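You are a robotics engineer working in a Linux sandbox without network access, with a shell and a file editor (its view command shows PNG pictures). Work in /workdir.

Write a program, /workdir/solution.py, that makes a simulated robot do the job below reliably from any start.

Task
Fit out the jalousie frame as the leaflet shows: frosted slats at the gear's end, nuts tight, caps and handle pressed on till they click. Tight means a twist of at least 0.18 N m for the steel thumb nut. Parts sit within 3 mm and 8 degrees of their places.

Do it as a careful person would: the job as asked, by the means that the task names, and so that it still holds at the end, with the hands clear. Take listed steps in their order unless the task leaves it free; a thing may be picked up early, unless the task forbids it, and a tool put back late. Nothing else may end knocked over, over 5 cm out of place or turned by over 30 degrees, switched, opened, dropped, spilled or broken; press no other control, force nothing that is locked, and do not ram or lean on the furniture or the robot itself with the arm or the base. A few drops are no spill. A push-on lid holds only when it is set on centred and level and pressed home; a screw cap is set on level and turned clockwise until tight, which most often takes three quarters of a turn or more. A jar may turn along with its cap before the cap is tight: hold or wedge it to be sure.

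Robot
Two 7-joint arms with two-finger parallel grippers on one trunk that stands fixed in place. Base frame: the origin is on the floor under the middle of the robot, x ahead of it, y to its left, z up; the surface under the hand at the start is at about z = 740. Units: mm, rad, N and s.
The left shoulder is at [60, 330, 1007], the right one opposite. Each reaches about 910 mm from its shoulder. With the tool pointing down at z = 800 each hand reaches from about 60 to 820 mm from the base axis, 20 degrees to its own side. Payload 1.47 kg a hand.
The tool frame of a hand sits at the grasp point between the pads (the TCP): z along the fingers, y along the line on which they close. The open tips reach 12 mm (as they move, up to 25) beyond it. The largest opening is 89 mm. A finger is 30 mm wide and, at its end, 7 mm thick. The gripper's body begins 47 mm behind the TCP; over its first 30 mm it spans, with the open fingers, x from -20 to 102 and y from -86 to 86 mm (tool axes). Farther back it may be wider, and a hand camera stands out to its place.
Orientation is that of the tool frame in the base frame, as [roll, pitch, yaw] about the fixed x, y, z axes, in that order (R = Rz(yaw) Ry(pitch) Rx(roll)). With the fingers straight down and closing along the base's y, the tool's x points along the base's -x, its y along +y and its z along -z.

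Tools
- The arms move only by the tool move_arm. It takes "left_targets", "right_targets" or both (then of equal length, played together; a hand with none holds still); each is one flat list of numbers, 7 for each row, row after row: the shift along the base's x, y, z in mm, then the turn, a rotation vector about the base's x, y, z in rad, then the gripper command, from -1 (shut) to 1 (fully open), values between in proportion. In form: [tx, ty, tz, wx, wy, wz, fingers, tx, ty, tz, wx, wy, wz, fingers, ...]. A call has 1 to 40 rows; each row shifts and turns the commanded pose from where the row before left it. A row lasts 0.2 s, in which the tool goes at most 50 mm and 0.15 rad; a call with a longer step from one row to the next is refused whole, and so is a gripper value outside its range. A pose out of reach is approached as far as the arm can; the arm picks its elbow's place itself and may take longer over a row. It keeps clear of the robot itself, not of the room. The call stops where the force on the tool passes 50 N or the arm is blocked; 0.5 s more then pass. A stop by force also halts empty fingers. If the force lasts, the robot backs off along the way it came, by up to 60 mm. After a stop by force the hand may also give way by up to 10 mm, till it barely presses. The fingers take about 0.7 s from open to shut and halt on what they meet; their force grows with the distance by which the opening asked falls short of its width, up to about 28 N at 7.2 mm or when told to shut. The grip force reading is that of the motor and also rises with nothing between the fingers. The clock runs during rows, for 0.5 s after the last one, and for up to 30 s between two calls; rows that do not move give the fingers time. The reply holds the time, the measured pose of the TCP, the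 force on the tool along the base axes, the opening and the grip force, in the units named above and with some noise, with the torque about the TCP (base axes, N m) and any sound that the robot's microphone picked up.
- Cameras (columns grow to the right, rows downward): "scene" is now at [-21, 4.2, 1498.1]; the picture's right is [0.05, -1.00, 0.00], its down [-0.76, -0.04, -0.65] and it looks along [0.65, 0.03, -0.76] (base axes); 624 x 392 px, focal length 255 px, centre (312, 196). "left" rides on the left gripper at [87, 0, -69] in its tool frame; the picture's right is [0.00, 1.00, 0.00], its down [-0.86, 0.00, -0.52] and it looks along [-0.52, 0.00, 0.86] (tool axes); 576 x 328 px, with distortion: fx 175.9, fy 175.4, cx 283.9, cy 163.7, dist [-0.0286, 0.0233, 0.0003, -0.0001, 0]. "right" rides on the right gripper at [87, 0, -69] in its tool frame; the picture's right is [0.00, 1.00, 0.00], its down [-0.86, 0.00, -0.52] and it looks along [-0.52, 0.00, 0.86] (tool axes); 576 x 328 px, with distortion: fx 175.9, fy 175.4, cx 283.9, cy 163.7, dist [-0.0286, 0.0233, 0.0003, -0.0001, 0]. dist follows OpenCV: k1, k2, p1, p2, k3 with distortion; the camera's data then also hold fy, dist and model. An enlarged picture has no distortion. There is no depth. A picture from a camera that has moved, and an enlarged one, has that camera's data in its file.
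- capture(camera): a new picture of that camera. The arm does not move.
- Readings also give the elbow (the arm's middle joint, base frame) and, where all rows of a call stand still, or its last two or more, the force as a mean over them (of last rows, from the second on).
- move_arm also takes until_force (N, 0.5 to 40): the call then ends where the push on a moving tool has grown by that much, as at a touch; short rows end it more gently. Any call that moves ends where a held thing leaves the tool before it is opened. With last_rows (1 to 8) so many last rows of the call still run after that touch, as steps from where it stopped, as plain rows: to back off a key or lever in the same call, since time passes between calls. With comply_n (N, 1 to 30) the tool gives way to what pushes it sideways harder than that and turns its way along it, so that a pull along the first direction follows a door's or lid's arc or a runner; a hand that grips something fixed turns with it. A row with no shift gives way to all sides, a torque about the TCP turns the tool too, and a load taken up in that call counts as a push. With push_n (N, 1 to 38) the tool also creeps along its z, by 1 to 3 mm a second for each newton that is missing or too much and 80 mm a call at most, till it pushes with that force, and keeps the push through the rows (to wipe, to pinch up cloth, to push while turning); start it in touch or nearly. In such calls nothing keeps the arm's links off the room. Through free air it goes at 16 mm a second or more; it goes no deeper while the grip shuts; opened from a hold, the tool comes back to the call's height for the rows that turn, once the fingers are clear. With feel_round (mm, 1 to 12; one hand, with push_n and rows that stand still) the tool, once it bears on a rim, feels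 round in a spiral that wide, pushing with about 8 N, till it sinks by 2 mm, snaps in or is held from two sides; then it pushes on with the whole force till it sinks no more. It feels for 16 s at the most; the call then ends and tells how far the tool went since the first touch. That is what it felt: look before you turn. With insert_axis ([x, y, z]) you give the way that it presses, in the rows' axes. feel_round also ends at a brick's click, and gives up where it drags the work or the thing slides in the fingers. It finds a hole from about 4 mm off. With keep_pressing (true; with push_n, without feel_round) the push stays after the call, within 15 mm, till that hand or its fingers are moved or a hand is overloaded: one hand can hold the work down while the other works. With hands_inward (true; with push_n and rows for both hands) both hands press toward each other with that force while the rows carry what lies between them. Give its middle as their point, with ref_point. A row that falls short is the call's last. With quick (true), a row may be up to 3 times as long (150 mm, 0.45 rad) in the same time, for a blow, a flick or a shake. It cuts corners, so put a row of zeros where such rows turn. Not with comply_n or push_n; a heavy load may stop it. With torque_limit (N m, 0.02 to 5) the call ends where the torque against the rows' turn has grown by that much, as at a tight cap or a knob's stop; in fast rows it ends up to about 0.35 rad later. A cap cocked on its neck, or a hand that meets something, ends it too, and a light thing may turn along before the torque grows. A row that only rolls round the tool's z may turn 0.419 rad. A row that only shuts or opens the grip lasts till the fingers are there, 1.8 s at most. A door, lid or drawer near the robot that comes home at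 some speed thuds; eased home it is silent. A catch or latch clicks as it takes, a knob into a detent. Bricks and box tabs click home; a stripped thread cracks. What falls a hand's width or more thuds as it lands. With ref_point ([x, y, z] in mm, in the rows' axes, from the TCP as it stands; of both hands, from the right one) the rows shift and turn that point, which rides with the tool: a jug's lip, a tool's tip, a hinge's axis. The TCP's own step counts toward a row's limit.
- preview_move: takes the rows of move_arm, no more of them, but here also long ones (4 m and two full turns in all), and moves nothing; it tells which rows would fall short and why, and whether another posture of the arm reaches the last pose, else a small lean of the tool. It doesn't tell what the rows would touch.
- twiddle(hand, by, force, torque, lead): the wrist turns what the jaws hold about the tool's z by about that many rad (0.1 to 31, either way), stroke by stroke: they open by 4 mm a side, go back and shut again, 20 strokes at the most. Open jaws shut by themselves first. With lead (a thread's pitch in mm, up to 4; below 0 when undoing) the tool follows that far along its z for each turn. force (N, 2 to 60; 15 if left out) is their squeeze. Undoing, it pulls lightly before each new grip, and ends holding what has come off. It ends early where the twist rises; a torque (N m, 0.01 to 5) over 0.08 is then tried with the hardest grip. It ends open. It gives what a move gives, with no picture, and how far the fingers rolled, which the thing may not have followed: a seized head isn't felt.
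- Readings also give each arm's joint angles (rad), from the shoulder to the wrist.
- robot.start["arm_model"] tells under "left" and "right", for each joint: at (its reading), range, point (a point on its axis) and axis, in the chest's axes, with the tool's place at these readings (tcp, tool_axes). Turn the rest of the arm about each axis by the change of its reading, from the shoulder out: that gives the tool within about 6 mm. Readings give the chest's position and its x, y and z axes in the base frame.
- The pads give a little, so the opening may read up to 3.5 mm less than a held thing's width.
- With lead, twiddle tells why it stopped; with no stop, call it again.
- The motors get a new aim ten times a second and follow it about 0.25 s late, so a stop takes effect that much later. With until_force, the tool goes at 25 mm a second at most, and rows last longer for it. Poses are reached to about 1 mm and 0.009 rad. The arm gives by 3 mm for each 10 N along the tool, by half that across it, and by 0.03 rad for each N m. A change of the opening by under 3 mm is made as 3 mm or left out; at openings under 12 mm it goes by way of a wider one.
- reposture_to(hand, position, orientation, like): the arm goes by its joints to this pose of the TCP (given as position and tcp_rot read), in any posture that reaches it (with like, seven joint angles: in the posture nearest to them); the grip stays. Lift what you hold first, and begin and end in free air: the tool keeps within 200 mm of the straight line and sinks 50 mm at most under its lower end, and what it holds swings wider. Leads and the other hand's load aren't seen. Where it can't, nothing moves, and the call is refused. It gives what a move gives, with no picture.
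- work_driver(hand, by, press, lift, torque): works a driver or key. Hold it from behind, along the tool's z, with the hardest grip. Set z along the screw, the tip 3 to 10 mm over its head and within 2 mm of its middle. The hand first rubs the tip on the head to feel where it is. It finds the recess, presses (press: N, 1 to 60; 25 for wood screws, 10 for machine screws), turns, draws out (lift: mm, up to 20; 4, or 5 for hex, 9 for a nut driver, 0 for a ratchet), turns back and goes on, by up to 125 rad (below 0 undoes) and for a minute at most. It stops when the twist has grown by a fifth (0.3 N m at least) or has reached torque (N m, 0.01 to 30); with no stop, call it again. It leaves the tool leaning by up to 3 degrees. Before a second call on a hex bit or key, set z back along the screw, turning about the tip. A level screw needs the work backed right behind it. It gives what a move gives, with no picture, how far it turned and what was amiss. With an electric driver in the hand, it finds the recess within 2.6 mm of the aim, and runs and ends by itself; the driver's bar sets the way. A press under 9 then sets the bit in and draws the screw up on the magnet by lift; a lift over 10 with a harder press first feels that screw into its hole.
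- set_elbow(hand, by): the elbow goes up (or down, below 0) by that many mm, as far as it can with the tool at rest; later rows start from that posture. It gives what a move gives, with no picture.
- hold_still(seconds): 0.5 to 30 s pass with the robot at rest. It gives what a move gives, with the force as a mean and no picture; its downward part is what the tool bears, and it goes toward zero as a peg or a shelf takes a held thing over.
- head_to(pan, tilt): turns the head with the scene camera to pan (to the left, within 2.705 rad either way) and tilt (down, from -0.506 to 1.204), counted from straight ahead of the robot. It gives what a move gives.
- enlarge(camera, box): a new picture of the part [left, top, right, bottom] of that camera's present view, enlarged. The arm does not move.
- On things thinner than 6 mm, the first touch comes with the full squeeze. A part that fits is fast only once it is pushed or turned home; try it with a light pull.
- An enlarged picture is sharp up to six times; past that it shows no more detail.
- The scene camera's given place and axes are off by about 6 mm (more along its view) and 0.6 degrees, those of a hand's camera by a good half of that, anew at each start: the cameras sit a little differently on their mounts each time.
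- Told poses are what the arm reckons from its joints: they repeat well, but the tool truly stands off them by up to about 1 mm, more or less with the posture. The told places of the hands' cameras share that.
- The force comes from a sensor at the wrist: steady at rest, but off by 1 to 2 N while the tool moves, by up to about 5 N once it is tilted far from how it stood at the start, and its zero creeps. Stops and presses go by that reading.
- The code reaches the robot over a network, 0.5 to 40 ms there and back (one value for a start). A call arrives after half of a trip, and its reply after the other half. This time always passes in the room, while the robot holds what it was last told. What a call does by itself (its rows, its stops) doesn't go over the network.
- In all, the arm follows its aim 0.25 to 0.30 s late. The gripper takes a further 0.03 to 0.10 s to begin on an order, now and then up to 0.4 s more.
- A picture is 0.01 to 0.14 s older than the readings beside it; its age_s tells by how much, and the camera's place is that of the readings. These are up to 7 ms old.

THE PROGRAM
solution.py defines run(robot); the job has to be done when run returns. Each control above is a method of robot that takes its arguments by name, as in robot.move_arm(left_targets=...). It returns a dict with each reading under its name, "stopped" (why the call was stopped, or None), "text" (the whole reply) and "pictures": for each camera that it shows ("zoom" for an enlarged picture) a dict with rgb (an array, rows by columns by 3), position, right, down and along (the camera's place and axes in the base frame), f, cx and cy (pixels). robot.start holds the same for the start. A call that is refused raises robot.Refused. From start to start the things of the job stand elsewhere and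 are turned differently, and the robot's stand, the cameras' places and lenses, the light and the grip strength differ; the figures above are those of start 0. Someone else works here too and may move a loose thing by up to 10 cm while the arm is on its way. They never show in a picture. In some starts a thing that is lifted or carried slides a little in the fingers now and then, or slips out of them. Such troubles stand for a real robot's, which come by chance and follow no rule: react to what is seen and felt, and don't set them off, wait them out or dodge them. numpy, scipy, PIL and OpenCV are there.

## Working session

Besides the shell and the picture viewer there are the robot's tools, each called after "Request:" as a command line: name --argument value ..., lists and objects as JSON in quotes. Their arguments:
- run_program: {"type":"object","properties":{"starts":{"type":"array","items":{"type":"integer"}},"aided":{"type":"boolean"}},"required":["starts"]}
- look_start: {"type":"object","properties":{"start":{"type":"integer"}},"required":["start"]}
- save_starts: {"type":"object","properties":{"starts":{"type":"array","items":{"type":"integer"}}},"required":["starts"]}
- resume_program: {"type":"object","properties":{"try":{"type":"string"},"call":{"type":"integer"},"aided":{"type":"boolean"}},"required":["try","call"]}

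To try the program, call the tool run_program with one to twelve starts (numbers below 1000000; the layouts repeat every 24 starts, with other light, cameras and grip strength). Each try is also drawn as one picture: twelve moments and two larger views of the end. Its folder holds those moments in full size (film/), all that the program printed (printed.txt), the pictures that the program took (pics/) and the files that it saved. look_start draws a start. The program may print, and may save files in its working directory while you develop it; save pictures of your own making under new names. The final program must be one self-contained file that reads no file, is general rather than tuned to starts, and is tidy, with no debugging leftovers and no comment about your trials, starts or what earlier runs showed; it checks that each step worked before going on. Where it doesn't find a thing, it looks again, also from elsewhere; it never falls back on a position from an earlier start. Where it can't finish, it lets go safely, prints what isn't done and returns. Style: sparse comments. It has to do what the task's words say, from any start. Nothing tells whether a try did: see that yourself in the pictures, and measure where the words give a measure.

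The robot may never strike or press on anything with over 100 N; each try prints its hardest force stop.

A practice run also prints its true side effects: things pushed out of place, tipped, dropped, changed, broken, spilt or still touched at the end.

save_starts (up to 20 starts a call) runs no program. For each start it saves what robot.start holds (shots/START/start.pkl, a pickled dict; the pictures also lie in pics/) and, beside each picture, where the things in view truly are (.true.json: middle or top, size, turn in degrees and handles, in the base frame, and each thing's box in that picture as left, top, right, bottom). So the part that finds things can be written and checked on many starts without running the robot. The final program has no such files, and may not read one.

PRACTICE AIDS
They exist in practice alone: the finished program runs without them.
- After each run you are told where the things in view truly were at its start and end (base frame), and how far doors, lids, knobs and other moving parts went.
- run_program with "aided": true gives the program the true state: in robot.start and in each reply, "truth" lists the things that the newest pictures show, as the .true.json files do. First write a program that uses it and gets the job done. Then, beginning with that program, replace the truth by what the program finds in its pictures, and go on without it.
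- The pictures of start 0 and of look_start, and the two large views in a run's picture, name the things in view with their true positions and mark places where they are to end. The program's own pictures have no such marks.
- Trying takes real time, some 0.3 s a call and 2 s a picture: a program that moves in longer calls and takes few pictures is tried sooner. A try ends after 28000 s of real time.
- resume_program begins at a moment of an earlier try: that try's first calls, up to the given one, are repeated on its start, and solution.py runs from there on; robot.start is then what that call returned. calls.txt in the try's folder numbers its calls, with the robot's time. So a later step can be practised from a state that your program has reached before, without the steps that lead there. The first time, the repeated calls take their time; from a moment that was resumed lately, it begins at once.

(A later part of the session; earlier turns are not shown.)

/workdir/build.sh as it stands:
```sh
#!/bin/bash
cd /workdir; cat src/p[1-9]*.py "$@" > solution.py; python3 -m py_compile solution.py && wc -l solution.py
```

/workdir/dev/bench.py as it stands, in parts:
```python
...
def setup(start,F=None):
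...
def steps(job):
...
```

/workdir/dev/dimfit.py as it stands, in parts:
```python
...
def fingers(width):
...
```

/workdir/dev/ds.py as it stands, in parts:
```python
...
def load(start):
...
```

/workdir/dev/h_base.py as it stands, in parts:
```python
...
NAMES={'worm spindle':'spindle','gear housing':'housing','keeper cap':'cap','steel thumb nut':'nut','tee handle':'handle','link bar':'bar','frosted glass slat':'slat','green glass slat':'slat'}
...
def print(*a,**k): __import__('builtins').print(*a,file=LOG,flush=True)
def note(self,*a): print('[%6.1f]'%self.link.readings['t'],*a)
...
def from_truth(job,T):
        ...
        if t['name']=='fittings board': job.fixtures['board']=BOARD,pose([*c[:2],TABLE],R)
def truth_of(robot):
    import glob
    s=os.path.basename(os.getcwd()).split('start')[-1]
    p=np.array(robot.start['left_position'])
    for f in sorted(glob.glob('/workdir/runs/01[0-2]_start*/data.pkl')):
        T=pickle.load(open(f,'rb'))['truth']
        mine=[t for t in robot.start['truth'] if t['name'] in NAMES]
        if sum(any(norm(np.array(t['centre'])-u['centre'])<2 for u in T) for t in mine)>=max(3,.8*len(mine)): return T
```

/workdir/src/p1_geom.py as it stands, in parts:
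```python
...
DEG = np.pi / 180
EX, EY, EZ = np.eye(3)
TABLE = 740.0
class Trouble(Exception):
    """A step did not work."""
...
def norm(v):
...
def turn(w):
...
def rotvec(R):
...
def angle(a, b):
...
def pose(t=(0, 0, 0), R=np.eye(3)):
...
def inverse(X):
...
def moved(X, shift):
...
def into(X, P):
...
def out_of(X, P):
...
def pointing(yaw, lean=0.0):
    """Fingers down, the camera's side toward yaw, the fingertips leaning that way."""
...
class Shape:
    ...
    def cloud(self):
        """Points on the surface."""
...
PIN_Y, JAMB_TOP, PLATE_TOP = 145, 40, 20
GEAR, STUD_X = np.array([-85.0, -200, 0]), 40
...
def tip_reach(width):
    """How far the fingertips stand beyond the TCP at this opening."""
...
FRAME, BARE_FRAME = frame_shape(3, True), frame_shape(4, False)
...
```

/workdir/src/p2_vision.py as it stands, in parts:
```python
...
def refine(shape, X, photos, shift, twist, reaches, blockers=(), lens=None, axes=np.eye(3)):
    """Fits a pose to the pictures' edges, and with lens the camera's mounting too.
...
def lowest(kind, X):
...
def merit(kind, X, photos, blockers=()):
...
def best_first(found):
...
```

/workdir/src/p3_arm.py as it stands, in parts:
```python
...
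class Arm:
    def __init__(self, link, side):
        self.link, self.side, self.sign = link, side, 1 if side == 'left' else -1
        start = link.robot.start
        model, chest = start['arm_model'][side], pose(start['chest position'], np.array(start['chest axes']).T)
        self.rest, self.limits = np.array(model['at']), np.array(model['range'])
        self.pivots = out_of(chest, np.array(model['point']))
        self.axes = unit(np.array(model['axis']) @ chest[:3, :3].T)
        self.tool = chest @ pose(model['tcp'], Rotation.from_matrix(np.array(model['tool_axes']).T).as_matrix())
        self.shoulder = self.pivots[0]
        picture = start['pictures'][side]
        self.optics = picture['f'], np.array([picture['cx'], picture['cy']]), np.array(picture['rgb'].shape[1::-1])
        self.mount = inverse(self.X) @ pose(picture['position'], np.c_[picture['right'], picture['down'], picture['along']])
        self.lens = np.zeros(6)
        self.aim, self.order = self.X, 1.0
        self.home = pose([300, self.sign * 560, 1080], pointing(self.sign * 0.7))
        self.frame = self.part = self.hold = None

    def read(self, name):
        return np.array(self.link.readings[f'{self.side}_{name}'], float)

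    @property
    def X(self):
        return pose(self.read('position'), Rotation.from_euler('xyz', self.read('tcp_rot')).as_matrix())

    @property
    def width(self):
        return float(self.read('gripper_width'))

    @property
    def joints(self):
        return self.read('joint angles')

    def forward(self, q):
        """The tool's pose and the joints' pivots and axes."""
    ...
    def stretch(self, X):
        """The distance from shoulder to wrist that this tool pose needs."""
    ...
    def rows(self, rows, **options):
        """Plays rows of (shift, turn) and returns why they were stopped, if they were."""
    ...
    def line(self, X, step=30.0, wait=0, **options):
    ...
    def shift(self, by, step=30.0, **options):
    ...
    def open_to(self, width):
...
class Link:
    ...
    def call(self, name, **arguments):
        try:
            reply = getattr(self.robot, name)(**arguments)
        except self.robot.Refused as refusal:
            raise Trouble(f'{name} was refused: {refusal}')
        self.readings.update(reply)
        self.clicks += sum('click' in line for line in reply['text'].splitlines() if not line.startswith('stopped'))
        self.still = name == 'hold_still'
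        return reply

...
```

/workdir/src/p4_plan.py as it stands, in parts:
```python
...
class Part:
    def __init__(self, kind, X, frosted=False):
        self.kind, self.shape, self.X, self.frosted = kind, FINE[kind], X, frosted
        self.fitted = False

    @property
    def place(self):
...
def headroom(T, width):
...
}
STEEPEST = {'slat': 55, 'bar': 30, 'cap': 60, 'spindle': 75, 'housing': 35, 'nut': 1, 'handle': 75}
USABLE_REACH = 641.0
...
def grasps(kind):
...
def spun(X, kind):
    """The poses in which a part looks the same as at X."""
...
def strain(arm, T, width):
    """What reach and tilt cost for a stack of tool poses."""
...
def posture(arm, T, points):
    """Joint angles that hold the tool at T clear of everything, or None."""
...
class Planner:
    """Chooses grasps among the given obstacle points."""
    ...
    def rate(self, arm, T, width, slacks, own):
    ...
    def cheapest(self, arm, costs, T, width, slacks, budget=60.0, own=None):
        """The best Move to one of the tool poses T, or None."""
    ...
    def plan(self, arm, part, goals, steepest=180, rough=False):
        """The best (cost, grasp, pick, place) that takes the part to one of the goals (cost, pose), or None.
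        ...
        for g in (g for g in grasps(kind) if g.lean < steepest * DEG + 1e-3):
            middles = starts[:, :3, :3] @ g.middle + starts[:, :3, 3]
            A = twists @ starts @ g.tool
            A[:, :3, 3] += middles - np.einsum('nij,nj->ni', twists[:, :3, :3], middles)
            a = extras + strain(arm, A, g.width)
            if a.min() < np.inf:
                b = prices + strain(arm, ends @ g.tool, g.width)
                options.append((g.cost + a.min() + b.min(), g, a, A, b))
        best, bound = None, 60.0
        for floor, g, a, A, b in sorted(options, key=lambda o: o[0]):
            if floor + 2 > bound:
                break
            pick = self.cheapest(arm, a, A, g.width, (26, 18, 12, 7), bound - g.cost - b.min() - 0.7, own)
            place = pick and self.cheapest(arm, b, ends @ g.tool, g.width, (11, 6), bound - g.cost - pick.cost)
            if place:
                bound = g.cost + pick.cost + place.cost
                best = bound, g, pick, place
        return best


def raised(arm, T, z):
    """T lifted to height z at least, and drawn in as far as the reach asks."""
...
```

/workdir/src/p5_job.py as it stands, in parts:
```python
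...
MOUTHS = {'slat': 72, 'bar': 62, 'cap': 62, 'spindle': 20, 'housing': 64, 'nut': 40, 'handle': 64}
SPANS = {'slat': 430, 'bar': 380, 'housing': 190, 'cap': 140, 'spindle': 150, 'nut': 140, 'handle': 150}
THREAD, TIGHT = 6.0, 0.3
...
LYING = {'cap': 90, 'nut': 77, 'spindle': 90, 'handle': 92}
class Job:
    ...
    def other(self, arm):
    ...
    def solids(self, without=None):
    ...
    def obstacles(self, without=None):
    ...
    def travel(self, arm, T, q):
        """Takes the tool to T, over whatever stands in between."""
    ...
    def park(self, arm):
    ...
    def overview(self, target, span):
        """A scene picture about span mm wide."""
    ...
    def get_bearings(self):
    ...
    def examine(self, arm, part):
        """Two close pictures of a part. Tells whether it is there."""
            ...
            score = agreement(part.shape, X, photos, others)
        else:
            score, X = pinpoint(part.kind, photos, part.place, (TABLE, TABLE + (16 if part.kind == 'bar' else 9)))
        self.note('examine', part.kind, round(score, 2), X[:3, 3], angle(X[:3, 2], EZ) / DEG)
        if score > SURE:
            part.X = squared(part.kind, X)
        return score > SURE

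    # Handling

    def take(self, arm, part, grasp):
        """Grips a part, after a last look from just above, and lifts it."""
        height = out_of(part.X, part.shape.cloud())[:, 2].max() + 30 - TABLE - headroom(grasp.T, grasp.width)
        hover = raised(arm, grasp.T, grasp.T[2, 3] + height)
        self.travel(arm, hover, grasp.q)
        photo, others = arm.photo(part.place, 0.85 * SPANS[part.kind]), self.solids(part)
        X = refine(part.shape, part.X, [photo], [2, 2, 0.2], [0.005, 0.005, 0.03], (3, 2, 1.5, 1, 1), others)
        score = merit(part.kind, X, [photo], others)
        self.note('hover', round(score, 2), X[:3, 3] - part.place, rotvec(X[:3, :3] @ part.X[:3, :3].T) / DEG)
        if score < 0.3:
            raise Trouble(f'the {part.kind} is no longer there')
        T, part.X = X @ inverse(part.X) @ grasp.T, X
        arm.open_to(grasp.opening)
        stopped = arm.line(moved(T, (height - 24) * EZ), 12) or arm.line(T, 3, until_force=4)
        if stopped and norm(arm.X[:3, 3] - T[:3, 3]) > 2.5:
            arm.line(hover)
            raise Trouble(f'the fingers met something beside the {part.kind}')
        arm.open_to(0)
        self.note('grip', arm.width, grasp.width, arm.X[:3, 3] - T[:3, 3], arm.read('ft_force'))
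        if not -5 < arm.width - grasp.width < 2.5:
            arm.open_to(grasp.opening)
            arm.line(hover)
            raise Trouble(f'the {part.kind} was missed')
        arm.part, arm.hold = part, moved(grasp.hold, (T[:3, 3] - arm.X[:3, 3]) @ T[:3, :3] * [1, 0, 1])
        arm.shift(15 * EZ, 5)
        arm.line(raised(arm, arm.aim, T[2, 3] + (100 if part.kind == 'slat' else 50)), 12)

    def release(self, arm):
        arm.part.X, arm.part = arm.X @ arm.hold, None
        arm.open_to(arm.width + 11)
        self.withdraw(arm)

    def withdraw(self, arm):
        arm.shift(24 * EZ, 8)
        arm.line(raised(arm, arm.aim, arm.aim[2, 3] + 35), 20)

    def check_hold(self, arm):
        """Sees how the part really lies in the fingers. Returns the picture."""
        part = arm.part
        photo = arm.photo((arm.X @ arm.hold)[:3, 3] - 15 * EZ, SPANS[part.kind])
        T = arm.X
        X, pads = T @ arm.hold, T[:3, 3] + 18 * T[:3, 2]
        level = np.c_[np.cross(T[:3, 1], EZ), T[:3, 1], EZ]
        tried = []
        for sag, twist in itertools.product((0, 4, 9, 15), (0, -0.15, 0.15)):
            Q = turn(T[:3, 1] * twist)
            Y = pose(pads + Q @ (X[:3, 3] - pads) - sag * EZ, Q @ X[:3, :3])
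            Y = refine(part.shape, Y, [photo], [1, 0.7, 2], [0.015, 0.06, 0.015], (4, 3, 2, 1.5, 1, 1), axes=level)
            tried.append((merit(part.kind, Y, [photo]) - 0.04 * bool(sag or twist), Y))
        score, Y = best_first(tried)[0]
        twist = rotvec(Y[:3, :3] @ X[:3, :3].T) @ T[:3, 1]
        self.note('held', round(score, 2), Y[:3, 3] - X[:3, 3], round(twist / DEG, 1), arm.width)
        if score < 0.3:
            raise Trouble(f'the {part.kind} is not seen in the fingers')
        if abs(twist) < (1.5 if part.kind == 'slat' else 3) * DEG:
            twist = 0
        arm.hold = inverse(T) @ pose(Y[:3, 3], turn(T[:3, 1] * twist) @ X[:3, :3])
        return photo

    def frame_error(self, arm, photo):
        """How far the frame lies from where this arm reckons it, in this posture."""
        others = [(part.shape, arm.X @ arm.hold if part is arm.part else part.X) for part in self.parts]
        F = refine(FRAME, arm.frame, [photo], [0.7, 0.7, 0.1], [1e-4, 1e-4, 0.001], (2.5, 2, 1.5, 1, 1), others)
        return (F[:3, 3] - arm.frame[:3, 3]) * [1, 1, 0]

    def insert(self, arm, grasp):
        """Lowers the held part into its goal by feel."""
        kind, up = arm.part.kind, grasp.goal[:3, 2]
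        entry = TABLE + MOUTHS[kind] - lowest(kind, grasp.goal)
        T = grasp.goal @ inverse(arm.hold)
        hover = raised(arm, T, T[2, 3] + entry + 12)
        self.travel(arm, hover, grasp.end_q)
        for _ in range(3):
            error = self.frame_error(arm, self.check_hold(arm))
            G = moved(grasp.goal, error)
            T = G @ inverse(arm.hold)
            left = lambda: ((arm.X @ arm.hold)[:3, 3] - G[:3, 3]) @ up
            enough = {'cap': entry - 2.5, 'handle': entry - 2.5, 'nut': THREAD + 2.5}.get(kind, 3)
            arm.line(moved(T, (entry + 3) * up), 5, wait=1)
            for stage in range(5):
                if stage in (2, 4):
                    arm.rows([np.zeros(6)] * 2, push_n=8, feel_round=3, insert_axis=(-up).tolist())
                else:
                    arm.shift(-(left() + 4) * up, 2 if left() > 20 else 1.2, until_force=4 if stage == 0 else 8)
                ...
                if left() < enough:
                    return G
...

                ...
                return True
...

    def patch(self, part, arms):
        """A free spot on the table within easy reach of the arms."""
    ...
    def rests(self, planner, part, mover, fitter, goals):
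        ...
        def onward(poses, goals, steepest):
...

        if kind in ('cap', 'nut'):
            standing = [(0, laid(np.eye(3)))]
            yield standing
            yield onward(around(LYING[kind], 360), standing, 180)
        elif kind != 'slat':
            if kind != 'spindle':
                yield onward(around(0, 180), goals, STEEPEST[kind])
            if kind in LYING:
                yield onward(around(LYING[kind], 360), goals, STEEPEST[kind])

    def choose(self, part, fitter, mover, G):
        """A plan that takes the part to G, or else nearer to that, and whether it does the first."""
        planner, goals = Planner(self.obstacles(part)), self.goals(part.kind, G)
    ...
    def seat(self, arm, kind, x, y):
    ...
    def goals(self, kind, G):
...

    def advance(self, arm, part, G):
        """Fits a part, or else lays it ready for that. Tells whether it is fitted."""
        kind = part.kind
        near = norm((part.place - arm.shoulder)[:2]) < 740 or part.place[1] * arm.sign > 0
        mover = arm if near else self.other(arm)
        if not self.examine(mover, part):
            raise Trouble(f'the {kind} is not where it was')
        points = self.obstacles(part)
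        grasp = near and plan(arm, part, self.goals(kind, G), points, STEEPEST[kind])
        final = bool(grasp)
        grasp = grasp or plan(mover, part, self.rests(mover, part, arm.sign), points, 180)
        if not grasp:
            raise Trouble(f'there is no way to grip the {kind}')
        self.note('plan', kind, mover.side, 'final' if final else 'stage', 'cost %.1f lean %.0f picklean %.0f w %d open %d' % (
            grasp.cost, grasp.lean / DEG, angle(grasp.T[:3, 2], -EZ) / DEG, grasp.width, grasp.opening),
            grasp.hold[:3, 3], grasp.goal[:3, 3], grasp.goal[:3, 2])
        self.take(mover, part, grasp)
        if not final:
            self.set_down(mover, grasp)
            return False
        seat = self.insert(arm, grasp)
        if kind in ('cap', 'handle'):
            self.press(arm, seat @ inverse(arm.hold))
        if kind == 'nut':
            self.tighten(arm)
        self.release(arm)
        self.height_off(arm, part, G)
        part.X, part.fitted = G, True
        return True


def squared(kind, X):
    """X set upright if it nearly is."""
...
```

```bash
cd /workdir/dev && cat > t_h.py <<'E'
from bench import *
job=setup(17); R=job.right
part=[p for p in job.parts if p.kind=='cap' and p.tilt>1][0]; pl=Planner(job.obstacles(part)); print(part.X, into(job.fixtures['board'][1],part.place))
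for rests in job.rests(pl,part,R,job.left,None): print(len(rests),[ (round(c,1),X[:3,3]) for c,X in rests][:3])
own=out_of(part.X,part.shape.cloud()); out=[]
for g in grasps('cap'):
    A=np.array(spun(part.X,'cap'))@g.tool; a=strain(R,A,g.width)
    if a.min()<99:
        m=pl.cheapest(R,a,A,g.width,(26,18,12,7),60,own)
        if m: out.append((round(m.cost,1),g.width,round(g.lean/DEG),round(angle(m.T[:3,2],-EZ)/DEG)))
print(sorted(out)[:20])
job=setup(13); L=job.left
part=[p for p in job.parts if p.kind=='slat' and p.place[0]>790][0]; p0=min([p for p in job.parts if p.kind=='slat' and p.frosted],key=lambda p:p.place[0]); p0.X=job.seat(L,'slat',-90,0); pl=Planner(job.obstacles(part)); own=out_of(part.X,part.shape.cloud())
G=job.seat(L,'slat',-30,0)
for g in grasps('slat'):
    best=999
    for a in(-6,0,6):
      for X in spun(part.X,'slat'):
        m=out_of(X,g.middle); Q=turn(part.X[:3,1]*a*DEG); T=pose(m-Q@m,Q)@X@g.tool; best=min(best,L.stretch(T))
    if best<660 and abs(into(g.tool,g.middle)[0])<1:
        E=np.array(spun(G,'slat'))@g.tool; print(g.middle,round(g.lean/DEG),round(best),L.stretch(E),strain(L,E,5),[pl.rate(L,T,5,(11,6),None)[0] for T in E])
E
python3 t_h.py
```

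```text
[[   0.99    0.     -0.1   556.  ]
 [  -0.1     0.02   -0.99 -181.  ]
 [   0.      1.      0.02  747.66]
 [   0.      0.      0.      1.  ]] [-146.      2.      7.66]
1 [(0, array([415.,  -5., 749.]))]
0 []
[(np.float64(1.4), 18, 90, 1), (np.float64(2.2), 18, 90, 1), (np.float64(3.1), 18, 90, 60)]
[  0. -90.  26.] 10 659 [590.94 563.34] [0.04 0.04] [inf, inf]
[  0. -90.  26.] 5 657 [600.04 558.22] [0.01 0.01] [inf, inf]
[  0. -90.  26.] 0 655 [609.75 553.67] [0. 0.] [inf, inf]
[  0. -90.  26.] 5 654 [619.99 549.72] [0.17 0.01] [inf, inf]
[  0. -90.  26.] 10 654 [630.67 546.41] [0.72 0.04] [inf, inf]
[  0. -90.  26.] 15 655 [641.71 543.77] [ inf 0.08] [inf, inf]
[  0. -90.  26.] 20 657 [653.01 541.81] [ inf 0.15] [inf, inf]
[  0. -90.  26.] 25 659 [664.49 540.56] [ inf 0.24] [inf, inf]
[  0. -60.  26.] 30 658 [554.79 600.54] [0.34 0.34] [np.float64(1.0273669183123302), np.float64(0.8721342027192269)]
[  0. -60.  26.] 25 659 [559.93 592.76] [0.24 0.24] [np.float64(1.0465864881287803), np.float64(0.8774172727779297)]
[  0. -60.  26.] 5 659 [588.54 565.43] [0.01 0.01] [np.float64(1.1399915083085421), np.float64(0.910610513533459)]
[  0. -60.  26.] 0 657 [597.4  559.83] [0. 0.] [np.float64(1.163456775455788), np.float64(0.9279794844261802)]
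[  0. -60.  26.] 5 656 [606.8  554.82] [0.01 0.01] [np.float64(1.1862924228887122), np.float64(0.9508391791406754)]
[  0. -60.  26.] 10 655 [616.66 550.45] [0.11 0.04] [np.float64(1.2072406922562686), np.float64(0.9796865251385988)]
[  0. -60.  26.] 15 654 [626.91 546.76] [0.54 0.08] [np.float64(1.2251616456098837), np.float64(1.0146511683526056)]
[  0. -60.  26.] 20 655 [637.45 543.76] [1.36 0.15] [np.float64(1.2386252745774644), np.float64(1.0521634843292849)]
[  0. -60.  26.] 25 656 [648.21 541.5 ] [ inf 0.24] [inf, np.float64(1.091288331859193)]
[  0. -60.  26.] 30 658 [659.1  539.99] [ inf 0.34] [inf, np.float64(1.1324726063418942)]
[  0. -30.  26.] 30 656 [548.89 613.67] [0.34 0.36] [np.float64(1.0092439341608552), np.float64(0.8669431280390504)]
[  0. -30.  26.] 25 657 [553.18 605.05] [0.24 0.24] [np.float64(1.0280724721709353), np.float64(0.8706270567488301)]
[  0. -30.  26.] 20 658 [558.3 596.7] [0.15 0.15] [np.float64(1.052829278443785), np.float64(0.8758550423626248)]
[  0. -30.  26.] 15 660 [564.21 588.69] [0.08 0.08] [np.float64(1.0780183334913838), np.float64(0.8801186459519439)]
[  0. -30.  26.] 5 658 [594.69 561.3 ] [0.01 0.01] [np.float64(1.169667097061628), np.float64(0.9359756302098812)]
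[  0. -30.  26.] 10 656 [603.69 555.9 ] [0.04 0.04] [np.float64(1.1928534672151043), np.float64(0.9635214643218455)]
[  0. -30.  26.] 15 655 [613.1  551.18] [0.1  0.08] [np.float64(1.2137871172447166), np.float64(0.9976750705862074)]
[  0. -30.  26.] 20 655 [622.84 547.18] [0.41 0.15] [np.float64(1.2315703452042097), np.float64(1.035080348528434)]
[  0. -30.  26.] 25 655 [632.84 543.93] [1.07 0.24] [np.float64(1.2440779415954384), np.float64(1.0749361483734976)]
[  0. -30.  26.] 30 656 [643.01 541.47] [ inf 0.34] [inf, np.float64(1.1177959157983341)]
[  0. -30.  26.] 35 658 [653.28 539.8 ] [ inf 0.46] [inf, np.float64(1.1586696364573386)]
[ 0.  0. 26.] 30 656 [544.44 627.84] [0.34 0.85] [np.float64(0.991883885127327), np.float64(0.8632589507750718)]
[ 0.  0. 26.] 25 655 [547.83 618.43] [0.24 0.35] [np.float64(1.0102237102057523), np.float64(0.8649559601655632)]
[ 0.  0. 26.] 20 656 [552.04 609.24] [0.15 0.15] [np.float64(1.0343717455048815), np.float64(0.868595985607924)]
[ 0.  0. 26.] 15 657 [557.01 600.34] [0.08 0.08] [np.float64(1.0590919243853105), np.float64(0.8716522151900918)]
[ 0.  0. 26.] 10 659 [562.72 591.81] [0.04 0.04] [np.float64(1.0786715315217903), np.float64(0.8778012393718984)]
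[ 0.  0. 26.] 10 659 [591.81 562.72] [0.04 0.04] [np.float64(1.1777044763987963), np.float64(0.9478803706533653)]
[ 0.  0. 26.] 15 657 [600.34 557.01] [0.08 0.08] [np.float64(1.2011581185739608), np.float64(0.9809225001609787)]
[ 0.  0. 26.] 20 656 [609.24 552.04] [0.15 0.15] [np.float64(1.222121328626128), np.float64(1.017876071739893)]
[ 0.  0. 26.] 25 655 [618.43 547.83] [0.35 0.24] [np.float64(1.2388660665104352), np.float64(1.058141283003899)]
[ 0.  0. 26.] 30 656 [627.84 544.44] [0.85 0.34] [np.float64(1.250778150144428), np.float64(1.1024322932744872)]
[ 0.  0. 26.] 35 657 [637.41 541.88] [1.66 0.46] [inf, np.float64(1.1454189509569934)]
[ 0.  0. 26.] 40 659 [647.04 540.19] [inf 0.6] [inf, np.float64(1.1900813141724007)]
[ 0. 30. 26.] 35 658 [539.8  653.28] [0.46  inf] [np.float64(0.9596197150178941), inf]
[ 0. 30. 26.] 30 656 [541.47 643.01] [0.34  inf] [np.float64(0.975435167700609), inf]
[ 0. 30. 26.] 25 655 [543.93 632.84] [0.24 1.07] [np.float64(0.9931515736858553), np.float64(0.8608145651861085)]
[ 0. 30. 26.] 20 655 [547.18 622.84] [0.15 0.41] [np.float64(1.0165368165958153), np.float64(0.8624056474776419)]
[ 0. 30. 26.] 15 655 [551.18 613.1 ] [0.08 0.1 ] [np.float64(1.040635102248646), np.float64(0.8640471669651049)]
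[ 0. 30. 26.] 10 656 [555.9  603.69] [0.04 0.04] [np.float64(1.059775247840499), np.float64(0.8688902626450588)]
[ 0. 30. 26.] 5 658 [561.3  594.69] [0.01 0.01] [np.float64(1.0827670846750772), np.float64(0.8773819551658376)]
[ 0. 30. 26.] 15 660 [588.69 564.21] [0.08 0.08] [np.float64(1.187633191136722), np.float64(0.9644806190024583)]
[ 0. 30. 26.] 20 658 [596.7 558.3] [0.15 0.15] [np.float64(1.2113424461727818), np.float64(1.0006278138702367)]
[ 0. 30. 26.] 25 657 [605.05 553.18] [0.24 0.24] [np.float64(1.2313225546029964), np.float64(1.0409341592032846)]
[ 0. 30. 26.] 30 656 [613.67 548.89] [0.36 0.34] [np.float64(1.2472827665682371), np.float64(1.0863356229898482)]
[ 0. 30. 26.] 35 657 [622.49 545.48] [0.71 0.46] [np.float64(1.260114844900133), np.float64(1.1313060803302413)]
[ 0. 30. 26.] 40 658 [631.44 542.96] [1.34 0.6 ] [np.float64(1.2673679886550828), np.float64(1.1789295707399694)]
[ 0. 60. 26.] 30 658 [539.99 659.1 ] [0.34  inf] [np.float64(0.9600072769137746), inf]
[ 0. 60. 26.] 25 656 [541.5  648.21] [0.24  inf] [np.float64(0.9769515401610108), inf]
[ 0. 60. 26.] 20 655 [543.76 637.45] [0.15 1.36] [np.float64(0.9994135674808269), np.float64(0.8578050012624349)]
[ 0. 60. 26.] 15 654 [546.76 626.91] [0.08 0.54] [np.float64(1.0227345804825054), np.float64(0.8574315684081821)]
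[ 0. 60. 26.] 10 655 [550.45 616.66] [0.04 0.11] [np.float64(1.0413031074405128), np.float64(0.8607934467362688)]
[ 0. 60. 26.] 5 656 [554.82 606.8 ] [0.01 0.01] [np.float64(1.064013274104038), np.float64(0.8678745939982907)]
[ 0. 60. 26.] 0 657 [559.83 597.4 ] [0. 0.] [np.float64(1.0898095399003855), np.float64(0.8792245646202859)]
[ 0. 60. 26.] 5 659 [565.43 588.54] [0.01 0.01] [np.float64(1.1174520249783322), np.float64(0.8957127907272691)]
[ 0. 60. 26.] 25 659 [592.76 559.93] [0.24 0.24] [np.float64(1.2223920259825305), np.float64(1.0233560848424992)]
[ 0. 60. 26.] 30 658 [600.54 554.79] [0.34 0.34] [np.float64(1.2415843577004515), np.float64(1.0694601827816497)]
[ 0. 60. 26.] 35 658 [608.58 550.55] [0.46 0.46] [np.float64(1.2583270159996545), np.float64(1.1161918395180837)]
[ 0. 60. 26.] 40 658 [616.81 547.25] [0.68 0.6 ] [np.float64(1.269756416868329), np.float64(1.1636109845613087)]
[ 0. 60. 26.] 45 660 [625.17 544.9 ] [1.13 0.76] [np.float64(1.2970169923513701), np.float64(1.2307807489546922)]
[ 0. 90. 26.] 25 659 [540.56 664.49] [0.24  inf] [inf, inf]
[ 0. 90. 26.] 20 657 [541.81 653.01] [0.15  inf] [inf, inf]
[ 0. 90. 26.] 15 655 [543.77 641.71] [0.08  inf] [inf, inf]
[ 0. 90. 26.] 10 654 [546.41 630.67] [0.04 0.72] [inf, inf]
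[ 0. 90. 26.] 5 654 [549.72 619.99] [0.01 0.17] [inf, inf]
[ 0. 90. 26.] 0 655 [553.67 609.75] [0. 0.] [inf, inf]
[ 0. 90. 26.] 5 657 [558.22 600.04] [0.01 0.01] [inf, inf]
[ 0. 90. 26.] 10 659 [563.34 590.94] [0.04 0.04] [inf, inf]
[ 0. 90. 26.] 40 660 [603.24 553.01] [0.6 0.6] [inf, inf]
```

```bash
cd /workdir && python3 - <<'E'
s=open('src/p4_plan.py').read()
s=s.replace("'cap': 60, 'spindle': 75","'cap': 75, 'spindle': 75")
s=s.replace("""        best, bound = None, 60.0
        for floor, g, a, A, b in sorted(options, key=lambda o: o[0]):
            if floor + 2 > bound:
                break
""","""        best, bound, patience = None, 60.0, 60
        for floor, g, a, A, b in sorted(options, key=lambda o: o[0]):
            patience -= best is not None
            if floor + 2 > bound or not patience:
                break
""")
open('src/p4_plan.py','w').write(s)
s=open('src/p5_job.py').read()
a=s.index("        if kind in ('cap', 'nut'):\n            standing"); b=s.index("    def choose(")
s=s[:a]+'''        standing = [(0, laid(np.eye(3)))]
        if kind in ('cap', 'nut'):
            yield standing
        elif kind in ('bar', 'housing', 'handle'):
            yield onward(around(0, 180), goals, STEEPEST[kind])
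        if kind == 'nut':
            yield onward(around(LYING[kind], 360), standing, 180)
        elif kind in LYING:
            yield onward(around(LYING[kind], 360), goals, STEEPEST[kind])

'''+s[b:]
open('src/p5_job.py','w').write(s)
E
cd dev; cat > t_h.py <<'E'
from bench import *
for s in map(int,sys.argv[1:]):
  job=setup(s); R=job.right
  for p,(a,k,x,y) in zip([p for p in job.parts if p.kind=='slat']+[p for p in job.parts if p.kind=='bar'],steps(job)): p.X=job.seat(a,k,x,y)
  part=[p for p in job.parts if p.kind=='cap'][0]
  for a,k,x,y in steps(job)[6:10]:
    t=time.time(); pl=Planner(job.obstacles(part)); goals=job.goals(k,job.seat(a,k,x,y))
    rests=list(job.rests(pl,part,R,a,goals))[1]
    print(s,x,y,len(rests),[round(c,1) for c,X in rests],'%.0fs'%(time.time()-t))
    if rests:
        c,g,pk,pc=pl.plan(a,Part(k,min(rests,key=lambda r:r[0])[1]),goals,75); print('    ',into(g.tool,g.middle),g.middle,round(angle(pk.T[:3,2],-EZ)/DEG),round(angle(pc.T[:3,2],-EZ)/DEG),round(pk.cost,1),round(pc.cost,1),pc.T[:3,2],flush=True)
E
export OMP_NUM_THREADS=1 OPENBLAS_NUM_THREADS=1; (python3 t_h.py 17 4 > /tmp/a.txt 2>&1 &  python3 t_h.py 13 12 > /tmp/b.txt 2>&1; wait); cat /tmp/a.txt /tmp/b.txt
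```

```text
17 -90 -145 6 [np.float64(9.1), np.float64(10.3), np.float64(9.0), np.float64(9.1), np.float64(8.9), np.float64(8.8)] 7s
     [-11.     0.    21.08] [0. 0. 4.] 60 30 2.8 2.8 [ 0.    0.5  -0.87]
17 90 -145 6 [np.float64(10.7), np.float64(11.6), np.float64(10.6), np.float64(10.6), np.float64(10.9), np.float64(10.9)] 6s
     [-11.     0.    21.08] [0. 0. 4.] 65 25 3.6 3.7 [ 0.11  0.41 -0.91]
17 -90 145 6 [np.float64(9.6), np.float64(10.1), np.float64(8.7), np.float64(8.7), np.float64(8.9), np.float64(8.9)] 7s
     [-11.     0.    21.08] [0. 0. 4.] 60 30 2.8 2.6 [ 0.   -0.5  -0.87]
17 90 145 6 [np.float64(10.0), np.float64(10.7), np.float64(9.0), np.float64(9.0), np.float64(9.2), np.float64(9.1)] 7s
     [-11.     0.    21.08] [0. 0. 4.] 60 30 2.8 2.9 [ 0.   -0.5  -0.87]
4 -90 -145 5 [np.float64(9.5), np.float64(8.9), np.float64(9.0), np.float64(8.7), np.float64(8.7)] 6s
     [-11.     0.    21.08] [0. 0. 4.] 60 30 2.8 2.6 [ 0.    0.5  -0.87]
4 90 -145 5 [np.float64(9.6), np.float64(9.0), np.float64(9.0), np.float64(8.8), np.float64(8.8)] 6s
     [-11.     0.    21.08] [0. 0. 4.] 60 30 2.8 2.7 [ 0.    0.5  -0.87]
4 -90 145 6 [np.float64(10.4), np.float64(9.5), np.float64(8.7), np.float64(8.7), np.float64(9.0), np.float64(8.9)] 6s
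     [-11.     0.    21.08] [0. 0. 4.] 60 30 2.8 2.6 [ 0.   -0.5  -0.87]
4 90 145 6 [np.float64(10.5), np.float64(9.6), np.float64(8.8), np.float64(8.8), np.float64(9.1), np.float64(9.1)] 6s
     [-11.     0.    21.08] [0. 0. 4.] 60 30 2.8 2.7 [ 0.   -0.5  -0.87]
13 -90 -145 5 [np.float64(9.1), np.float64(9.0), np.float64(9.1), np.float64(8.8), np.float64(8.8)] 7s
     [-11.     0.    21.08] [0. 0. 4.] 60 30 2.8 2.7 [ 0.    0.5  -0.87]
13 90 -145 0 [] 6s
13 -90 145 7 [np.float64(10.2), np.float64(9.5), np.float64(8.7), np.float64(8.7), np.float64(8.7), np.float64(9.0), np.float64(8.9)] 6s
     [-11.     0.    21.08] [0. 0. 4.] 60 30 2.8 2.6 [ 0.   -0.5  -0.87]
13 90 145 2 [np.float64(10.9), np.float64(10.8)] 6s
     [-11.     0.    21.08] [0. 0. 4.] 65 25 3.6 3.9 [ 0.11 -0.41 -0.91]
12 -90 -145 6 [np.float64(9.0), np.float64(10.1), np.float64(9.5), np.float64(8.8), np.float64(8.8), np.float64(9.0)] 6s
     [-11.     0.    21.08] [0. 0. 4.] 60 30 2.8 2.7 [ 0.    0.5  -0.87]
12 90 -145 6 [np.float64(9.3), np.float64(10.3), np.float64(9.8), np.float64(9.0), np.float64(9.0), np.float64(9.4)] 6s
     [-11.     0.    21.08] [0. 0. 4.] 60 30 2.8 2.9 [ 0.    0.5  -0.87]
12 -90 145 6 [np.float64(9.5), np.float64(9.5), np.float64(8.7), np.float64(8.7), np.float64(9.0), np.float64(8.9)] 7s
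     [-11.     0.    21.08] [0. 0. 4.] 60 30 2.8 2.6 [ 0.   -0.5  -0.87]
12 90 145 6 [np.float64(9.6), np.float64(9.6), np.float64(8.8), np.float64(8.8), np.float64(9.1), np.float64(9.0)] 6s
     [-11.     0.    21.08] [0. 0. 4.] 60 30 2.8 2.7 [ 0.   -0.5  -0.87]
```

```bash
cd /workdir && python3 - <<'E'
s=open('src/p5_job.py').read()
a=s.index("    # Handling"); b=s.index("    def patch(self")
new='''    # Handling

    def take(self, arm, part, grasp, pick):
        """Grips a part, after a last look from just above, and lifts it."""
        height = part.top + 30 - TABLE - headroom(pick.T, grasp.width)
        hover = raised(arm, pick.T, pick.T[2, 3] + height)
        self.travel(arm, hover, pick.q)
        photo, others = arm.photo(part.place, 0.85 * SPANS[part.kind]), self.solids(part)
        X = refine(part.shape, part.X, [photo], [2, 2, 0.2], [0.005, 0.005, 0.03], (3, 2, 1.5, 1, 1), others)
        score = merit(part.kind, X, [photo], others)
        self.note('hover', round(score, 2), X[:3, 3] - part.place, rotvec(X[:3, :3] @ part.X[:3, :3].T) / DEG)
        if score < 0.3:
            raise Trouble(f'the {part.kind} is no longer there')
        T, part.X = X @ inverse(part.X) @ pick.T, X
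        arm.open_to(grasp.width + pick.slack)
        stopped = arm.line(moved(T, (height - 24) * EZ), 12) or arm.line(T, 3, until_force=4)
        if stopped and norm(arm.X[:3, 3] - T[:3, 3]) > 2.5:
            arm.line(hover)
            raise Trouble(f'the fingers met something beside the {part.kind}')
        arm.open_to(0)
        self.note('grip', arm.width, grasp.width, arm.X[:3, 3] - T[:3, 3], arm.read('ft_force'))
        if not -5 < arm.width - grasp.width < 2.5:
            arm.open_to(grasp.width + pick.slack)
            arm.line(hover)
            raise Trouble(f'the {part.kind} was missed')
        arm.part, arm.grasp = part, grasp
        arm.hold = moved(inverse(grasp.tool), (T[:3, 3] - arm.X[:3, 3]) @ T[:3, :3] * [1, 0, 1])
        arm.shift(15 * EZ, 5)
        arm.line(raised(arm, arm.aim, T[2, 3] + (100 if part.kind == 'slat' else 50)), 12)

    def release(self, arm, slack):
        arm.part.X, arm.part.seen_by, arm.part = arm.X @ arm.hold, None, None
        arm.open_to(arm.grasp.width + slack)
        arm.shift(24 * EZ, 8)
        arm.line(raised(arm, arm.aim, arm.aim[2, 3] + 35), 20)

    def check_hold(self, arm):
        """Sees how the part really lies in the fingers. Returns the picture."""
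        part = arm.part
        photo = arm.photo((arm.X @ arm.hold)[:3, 3] - 15 * EZ, SPANS[part.kind])
        T = arm.X
        X = T @ arm.hold
        pads = out_of(X, arm.grasp.middle)
        level = np.c_[np.cross(T[:3, 1], EZ), T[:3, 1], EZ]
        tried = []
        for sag, twist in itertools.product((0, 4, 9, 15), (0, -0.15, 0.15)):
            Q = turn(T[:3, 1] * twist)
            Y = pose(pads + Q @ (X[:3, 3] - pads) - sag * EZ, Q @ X[:3, :3])
            Y = refine(part.shape, Y, [photo], [1, 0.7, 2], [0.015, 0.06, 0.015], (4, 3, 2, 1.5, 1, 1), axes=level)
            tried.append((merit(part.kind, Y, [photo]) - 0.04 * bool(sag or twist), Y))
        score, Y = best_first(tried)[0]
        twist = rotvec(Y[:3, :3] @ X[:3, :3].T) @ T[:3, 1]
        self.note('held', round(score, 2), Y[:3, 3] - X[:3, 3], round(twist / DEG, 1), arm.width)
        if score < 0.3:
            raise Trouble(f'the {part.kind} is not seen in the fingers')
        if abs(twist) < (1.5 if part.kind == 'slat' else 3) * DEG:
            twist = 0
        arm.hold = inverse(T) @ pose(Y[:3, 3], turn(T[:3, 1] * twist) @ X[:3, :3])
        return photo

    def frame_error(self, arm, photo):
        """How far the frame lies from where this arm reckons it, in this posture."""
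        others = [(part.shape, arm.X @ arm.hold if part is arm.part else part.X) for part in self.parts]
        F = refine(FRAME, arm.frame, [photo], [0.7, 0.7, 0.1], [1e-4, 1e-4, 0.001], (2.5, 2, 1.5, 1, 1), others)
        return (F[:3, 3] - arm.frame[:3, 3]) * [1, 1, 0]

    def insert(self, arm, place):
        """Lowers the held part into its seat by feel."""
        kind, goal = arm.part.kind, place.T @ inverse(arm.grasp.tool)
        up, entry = goal[:3, 2], TABLE + MOUTHS[kind] - lowest(kind, goal)
        T = goal @ inverse(arm.hold)
        hover = raised(arm, T, T[2, 3] + entry + 12)
        self.travel(arm, hover, place.q)
        for _ in range(3):
            error = self.frame_error(arm, self.check_hold(arm))
            G = moved(goal, error)
            T = G @ inverse(arm.hold)
            left = lambda: ((arm.X @ arm.hold)[:3, 3] - G[:3, 3]) @ up
            enough = {'cap': entry - 5, 'handle': entry - 5, 'nut': THREAD + 2.5}.get(kind, 3)
            arm.line(moved(T, (entry + 3) * up), 5, wait=1)
            for stage in range(5):
                if stage in (2, 4):
                    arm.rows([np.zeros(6)] * 2, push_n=8, feel_round=3, insert_axis=(-up).tolist())
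                else:
                    arm.shift(-(left() + 4) * up, 2 if left() > 20 else 1.2, until_force=4 if stage == 0 else 8)
                self.note('down', stage, error, (arm.X @ arm.hold)[:3, 3] - G[:3, 3], arm.read('ft_force'), arm.width)
                if left() < enough:
                    return
            arm.shift((entry + 4 - left()) * up, 4)
            arm.line(hover, 6)
        raise Trouble(f'the {kind} does not go in')

    def press(self, arm, part, forces):
        """Presses on a part's top with shut fingertips. Tells whether it clicked."""
        top, clicks = np.r_[part.place[:2], part.top], self.link.clicks
        leans = [(pointing(yaw * DEG, lean * DEG), min(lean * 1.3, 13))
                 for yaw in range(0, 360, 15) for lean in range(0, 56, 5)]
        T = np.array([pose(top - R @ [-side, 0, tip_reach(0)], R) for R, side in leans])
        push = Planner(self.obstacles(part)).cheapest(arm, 3 * strain(arm, T, 0), T, 0, (2,))
        if not push:
            raise Trouble(f'there is no way to press the {part.kind}')
        arm.open_to(0)
        self.travel(arm, raised(arm, push.T, push.T[2, 3] + 32), push.q)
        arm.line(moved(push.T, 8 * EZ), 12, wait=1)
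        arm.shift(-16 * EZ, 1.5, until_force=3)
        self.note('touch', arm.X[:3, 3] - push.T[:3, 3], arm.read('ft_force'), push.T[:3, 2])
        for force in forces:
            if self.link.clicks == clicks:
                arm.rows([np.zeros(6)] * 8, push_n=force, insert_axis=[0, 0, -1])
                self.note('press', force, arm.X[:3, 3] - push.T[:3, 3], arm.read('ft_force'), self.link.clicks - clicks)
        arm.line(moved(push.T, 12 * EZ), 5)
        arm.line(raised(arm, arm.aim, arm.aim[2, 3] + 40), 20)
        return self.link.clicks > clicks

    def tighten(self, arm):
        turned = 0.0
        for _ in range(6):
            reply = self.link.call('twiddle', hand=arm.side, by=15, force=15, torque=TIGHT, lead=1.0)
            arm.aim, turned = arm.X, turned + reply['fingers rolled']
            self.note('twiddle', turned, arm.X[:3, 3], reply['stopped'])
            if reply['stopped']:
                return 'torque' in reply['stopped']
        return False

    def height_off(self, arm, part, G):
        """How far a part stands above its goal, or None if it is not seen there."""
        photo, others = arm.photo(G[:3, 3], SPANS[part.kind]), self.solids(part)
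        G, tried = moved(G, self.frame_error(arm, photo)), []
        for rise in (0, 3, 6, 10):
            X = refine(part.shape, moved(G, rise * EZ), [photo], [0.15, 0.15 + (part.kind == 'slat'), 2],
                       [0.01, 0.01, 0.03], (2, 1.5, 1, 1), others)
            tried.append((merit(part.kind, X, [photo], others), X))
        score, X = best_first(tried)[0]
        self.note('check', round(score, 2), X[:3, 3] - G[:3, 3], rotvec(X[:3, :3] @ G[:3, :3].T) / DEG)
        return X[2, 3] - G[2, 3] if score > 0.3 else None

    def set_down(self, arm, place):
        goal = place.T @ inverse(arm.grasp.tool)
        self.travel(arm, raised(arm, place.T, place.T[2, 3] + 40), place.q)
        self.check_hold(arm)
        T = goal @ inverse(arm.hold)
        arm.line(moved(T, 6 * EZ), 10, wait=1)
        arm.line(moved(T, -5 * EZ), 1, until_force=2.5)
        self.note('set down', arm.X[:3, 3] - T[:3, 3])
        self.release(arm, place.slack)

'''
s=s[:a]+new+s[b:]
a=s.index("    def advance(self"); b=s.index("def squared(")
s=s[:a]+'''    def advance(self, arm, part, G):
        """Fits a part, or else lays it ready for that. Tells whether it is fitted."""
        kind = part.kind
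        near = norm((part.place - arm.shoulder)[:2]) < 740 or part.place[1] * arm.sign > 0
        mover = arm if near else self.other(arm)
        if not self.examine(mover, part):
            raise Trouble(f'the {kind} is not where it was')
        (cost, grasp, pick, place), final = self.choose(part, arm, mover, G)
        self.note('plan', kind, mover.side, 'final' if final else 'stage', 'cost %.1f leans %.0f/%.0f w %d slack %d/%d' % (
            cost, angle(pick.T[:3, 2], -EZ) / DEG, angle(place.T[:3, 2], -EZ) / DEG, grasp.width, pick.slack, place.slack),
            into(grasp.tool, grasp.middle), grasp.middle, place.T[:3, 3], place.T[:3, 2])
        self.take(mover, part, grasp, pick)
        if not final:
            self.set_down(mover, place)
            return False
        self.insert(arm, place)
        if kind == 'nut':
            self.tighten(arm)
        self.release(arm, place.slack)
        part.X = G
        if kind in ('cap', 'handle'):
            self.height_off(arm, part, G)
            self.press(arm, part, (15, 22, 30, 38))
        self.height_off(arm, part, G)
        part.fitted = True
        return True


'''+s[b:]
s=s.replace("""        if kind in ('cap', 'nut'):
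            yield standing""","""        if kind in ('cap', 'nut') or kind == 'spindle' and part.tilt < 0.3:
            yield standing""")
open('src/p5_job.py','w').write(s)
s=open('src/p4_plan.py').read()
s=s.replace("        self.fitted = False\n","        self.fitted, self.seen_by = False, None\n")
s=s.replace("""    @property
    def tilt(self):""","""    @property
    def top(self):
        return out_of(self.X, self.shape.cloud())[:, 2].max()

    @property
    def tilt(self):""")
open('src/p4_plan.py','w').write(s)
s=open('src/p3_arm.py').read()
s=s.replace("self.frame = self.part = self.hold = None","self.frame = self.part = self.grasp = self.hold = None")
s=s.replace("""        self.clicks += sum('click' in line for line in reply['text'].splitlines() if not line.startswith('stopped'))
""","""        heard = ' '.join(line for line in reply['text'].splitlines() if line.startswith('heard'))
        self.clicks += heard.count('snap') + heard.count('click')
""")
open('src/p3_arm.py','w').write(s)
s=open('dev/h_base.py').read()
a=s.index('def truth_of')
s=s[:a]+'''def truth_of(robot):
    import glob, json
    mine=[t for t in robot.start['truth'] if t['name'] in NAMES]
    for f in sorted(glob.glob('/workdir/dev/truth*.json')):
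        T=json.load(open(f))['T']
        if sum(any(norm(np.array(t['centre'])-u['centre'])<2 for u in T) for t in mine)>=max(3,.8*len(mine)): return T
'''
open('dev/h_base.py','w').write(s)
E
cat > dev/h_mech2.py <<'E'
def run(robot):
    job=Job(robot); job.get_bearings(); L,R=job.left,job.right
    job.note('frames',L.frame[:3,3],R.frame[:3,3],L.lens,R.lens,job.lens,job.fixtures['leaflet'][1][:3,3])
    from_truth(job,truth_of(robot))
    steps=[(R,'bar',0,-PIN_Y)]+[(R,'cap',x,-PIN_Y) for x in(90,-90)]
    steps+=[(R,'spindle',*GEAR[:2]),(R,'housing',*GEAR[:2]),(R,'handle',*GEAR[:2])]
    for arm,k,x,y in steps:
        part=min((p for p in job.parts if p.kind==k and not p.fitted and (k!='slat' or p.frosted==(x<0))),key=lambda p:p.place[0]+(1000 if x>0 else -1000)*p.tilt)
        job.note('=====',k,x,y,'cpu %.0f'%time.process_time())
        try:
            for i in range(4):
                if job.advance(arm,part,job.seat(arm,k,x,y)): break
        except Trouble as e:
            job.note('TROUBLE',e)
            if L.part or R.part: break
    for a in(L,R): job.park(a)
    job.overview(R.frame[:3,3]+[0,-40,30],620)
E
./build.sh dev/h_base.py dev/h_mech2.py
```

```text
1366 solution.py
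```

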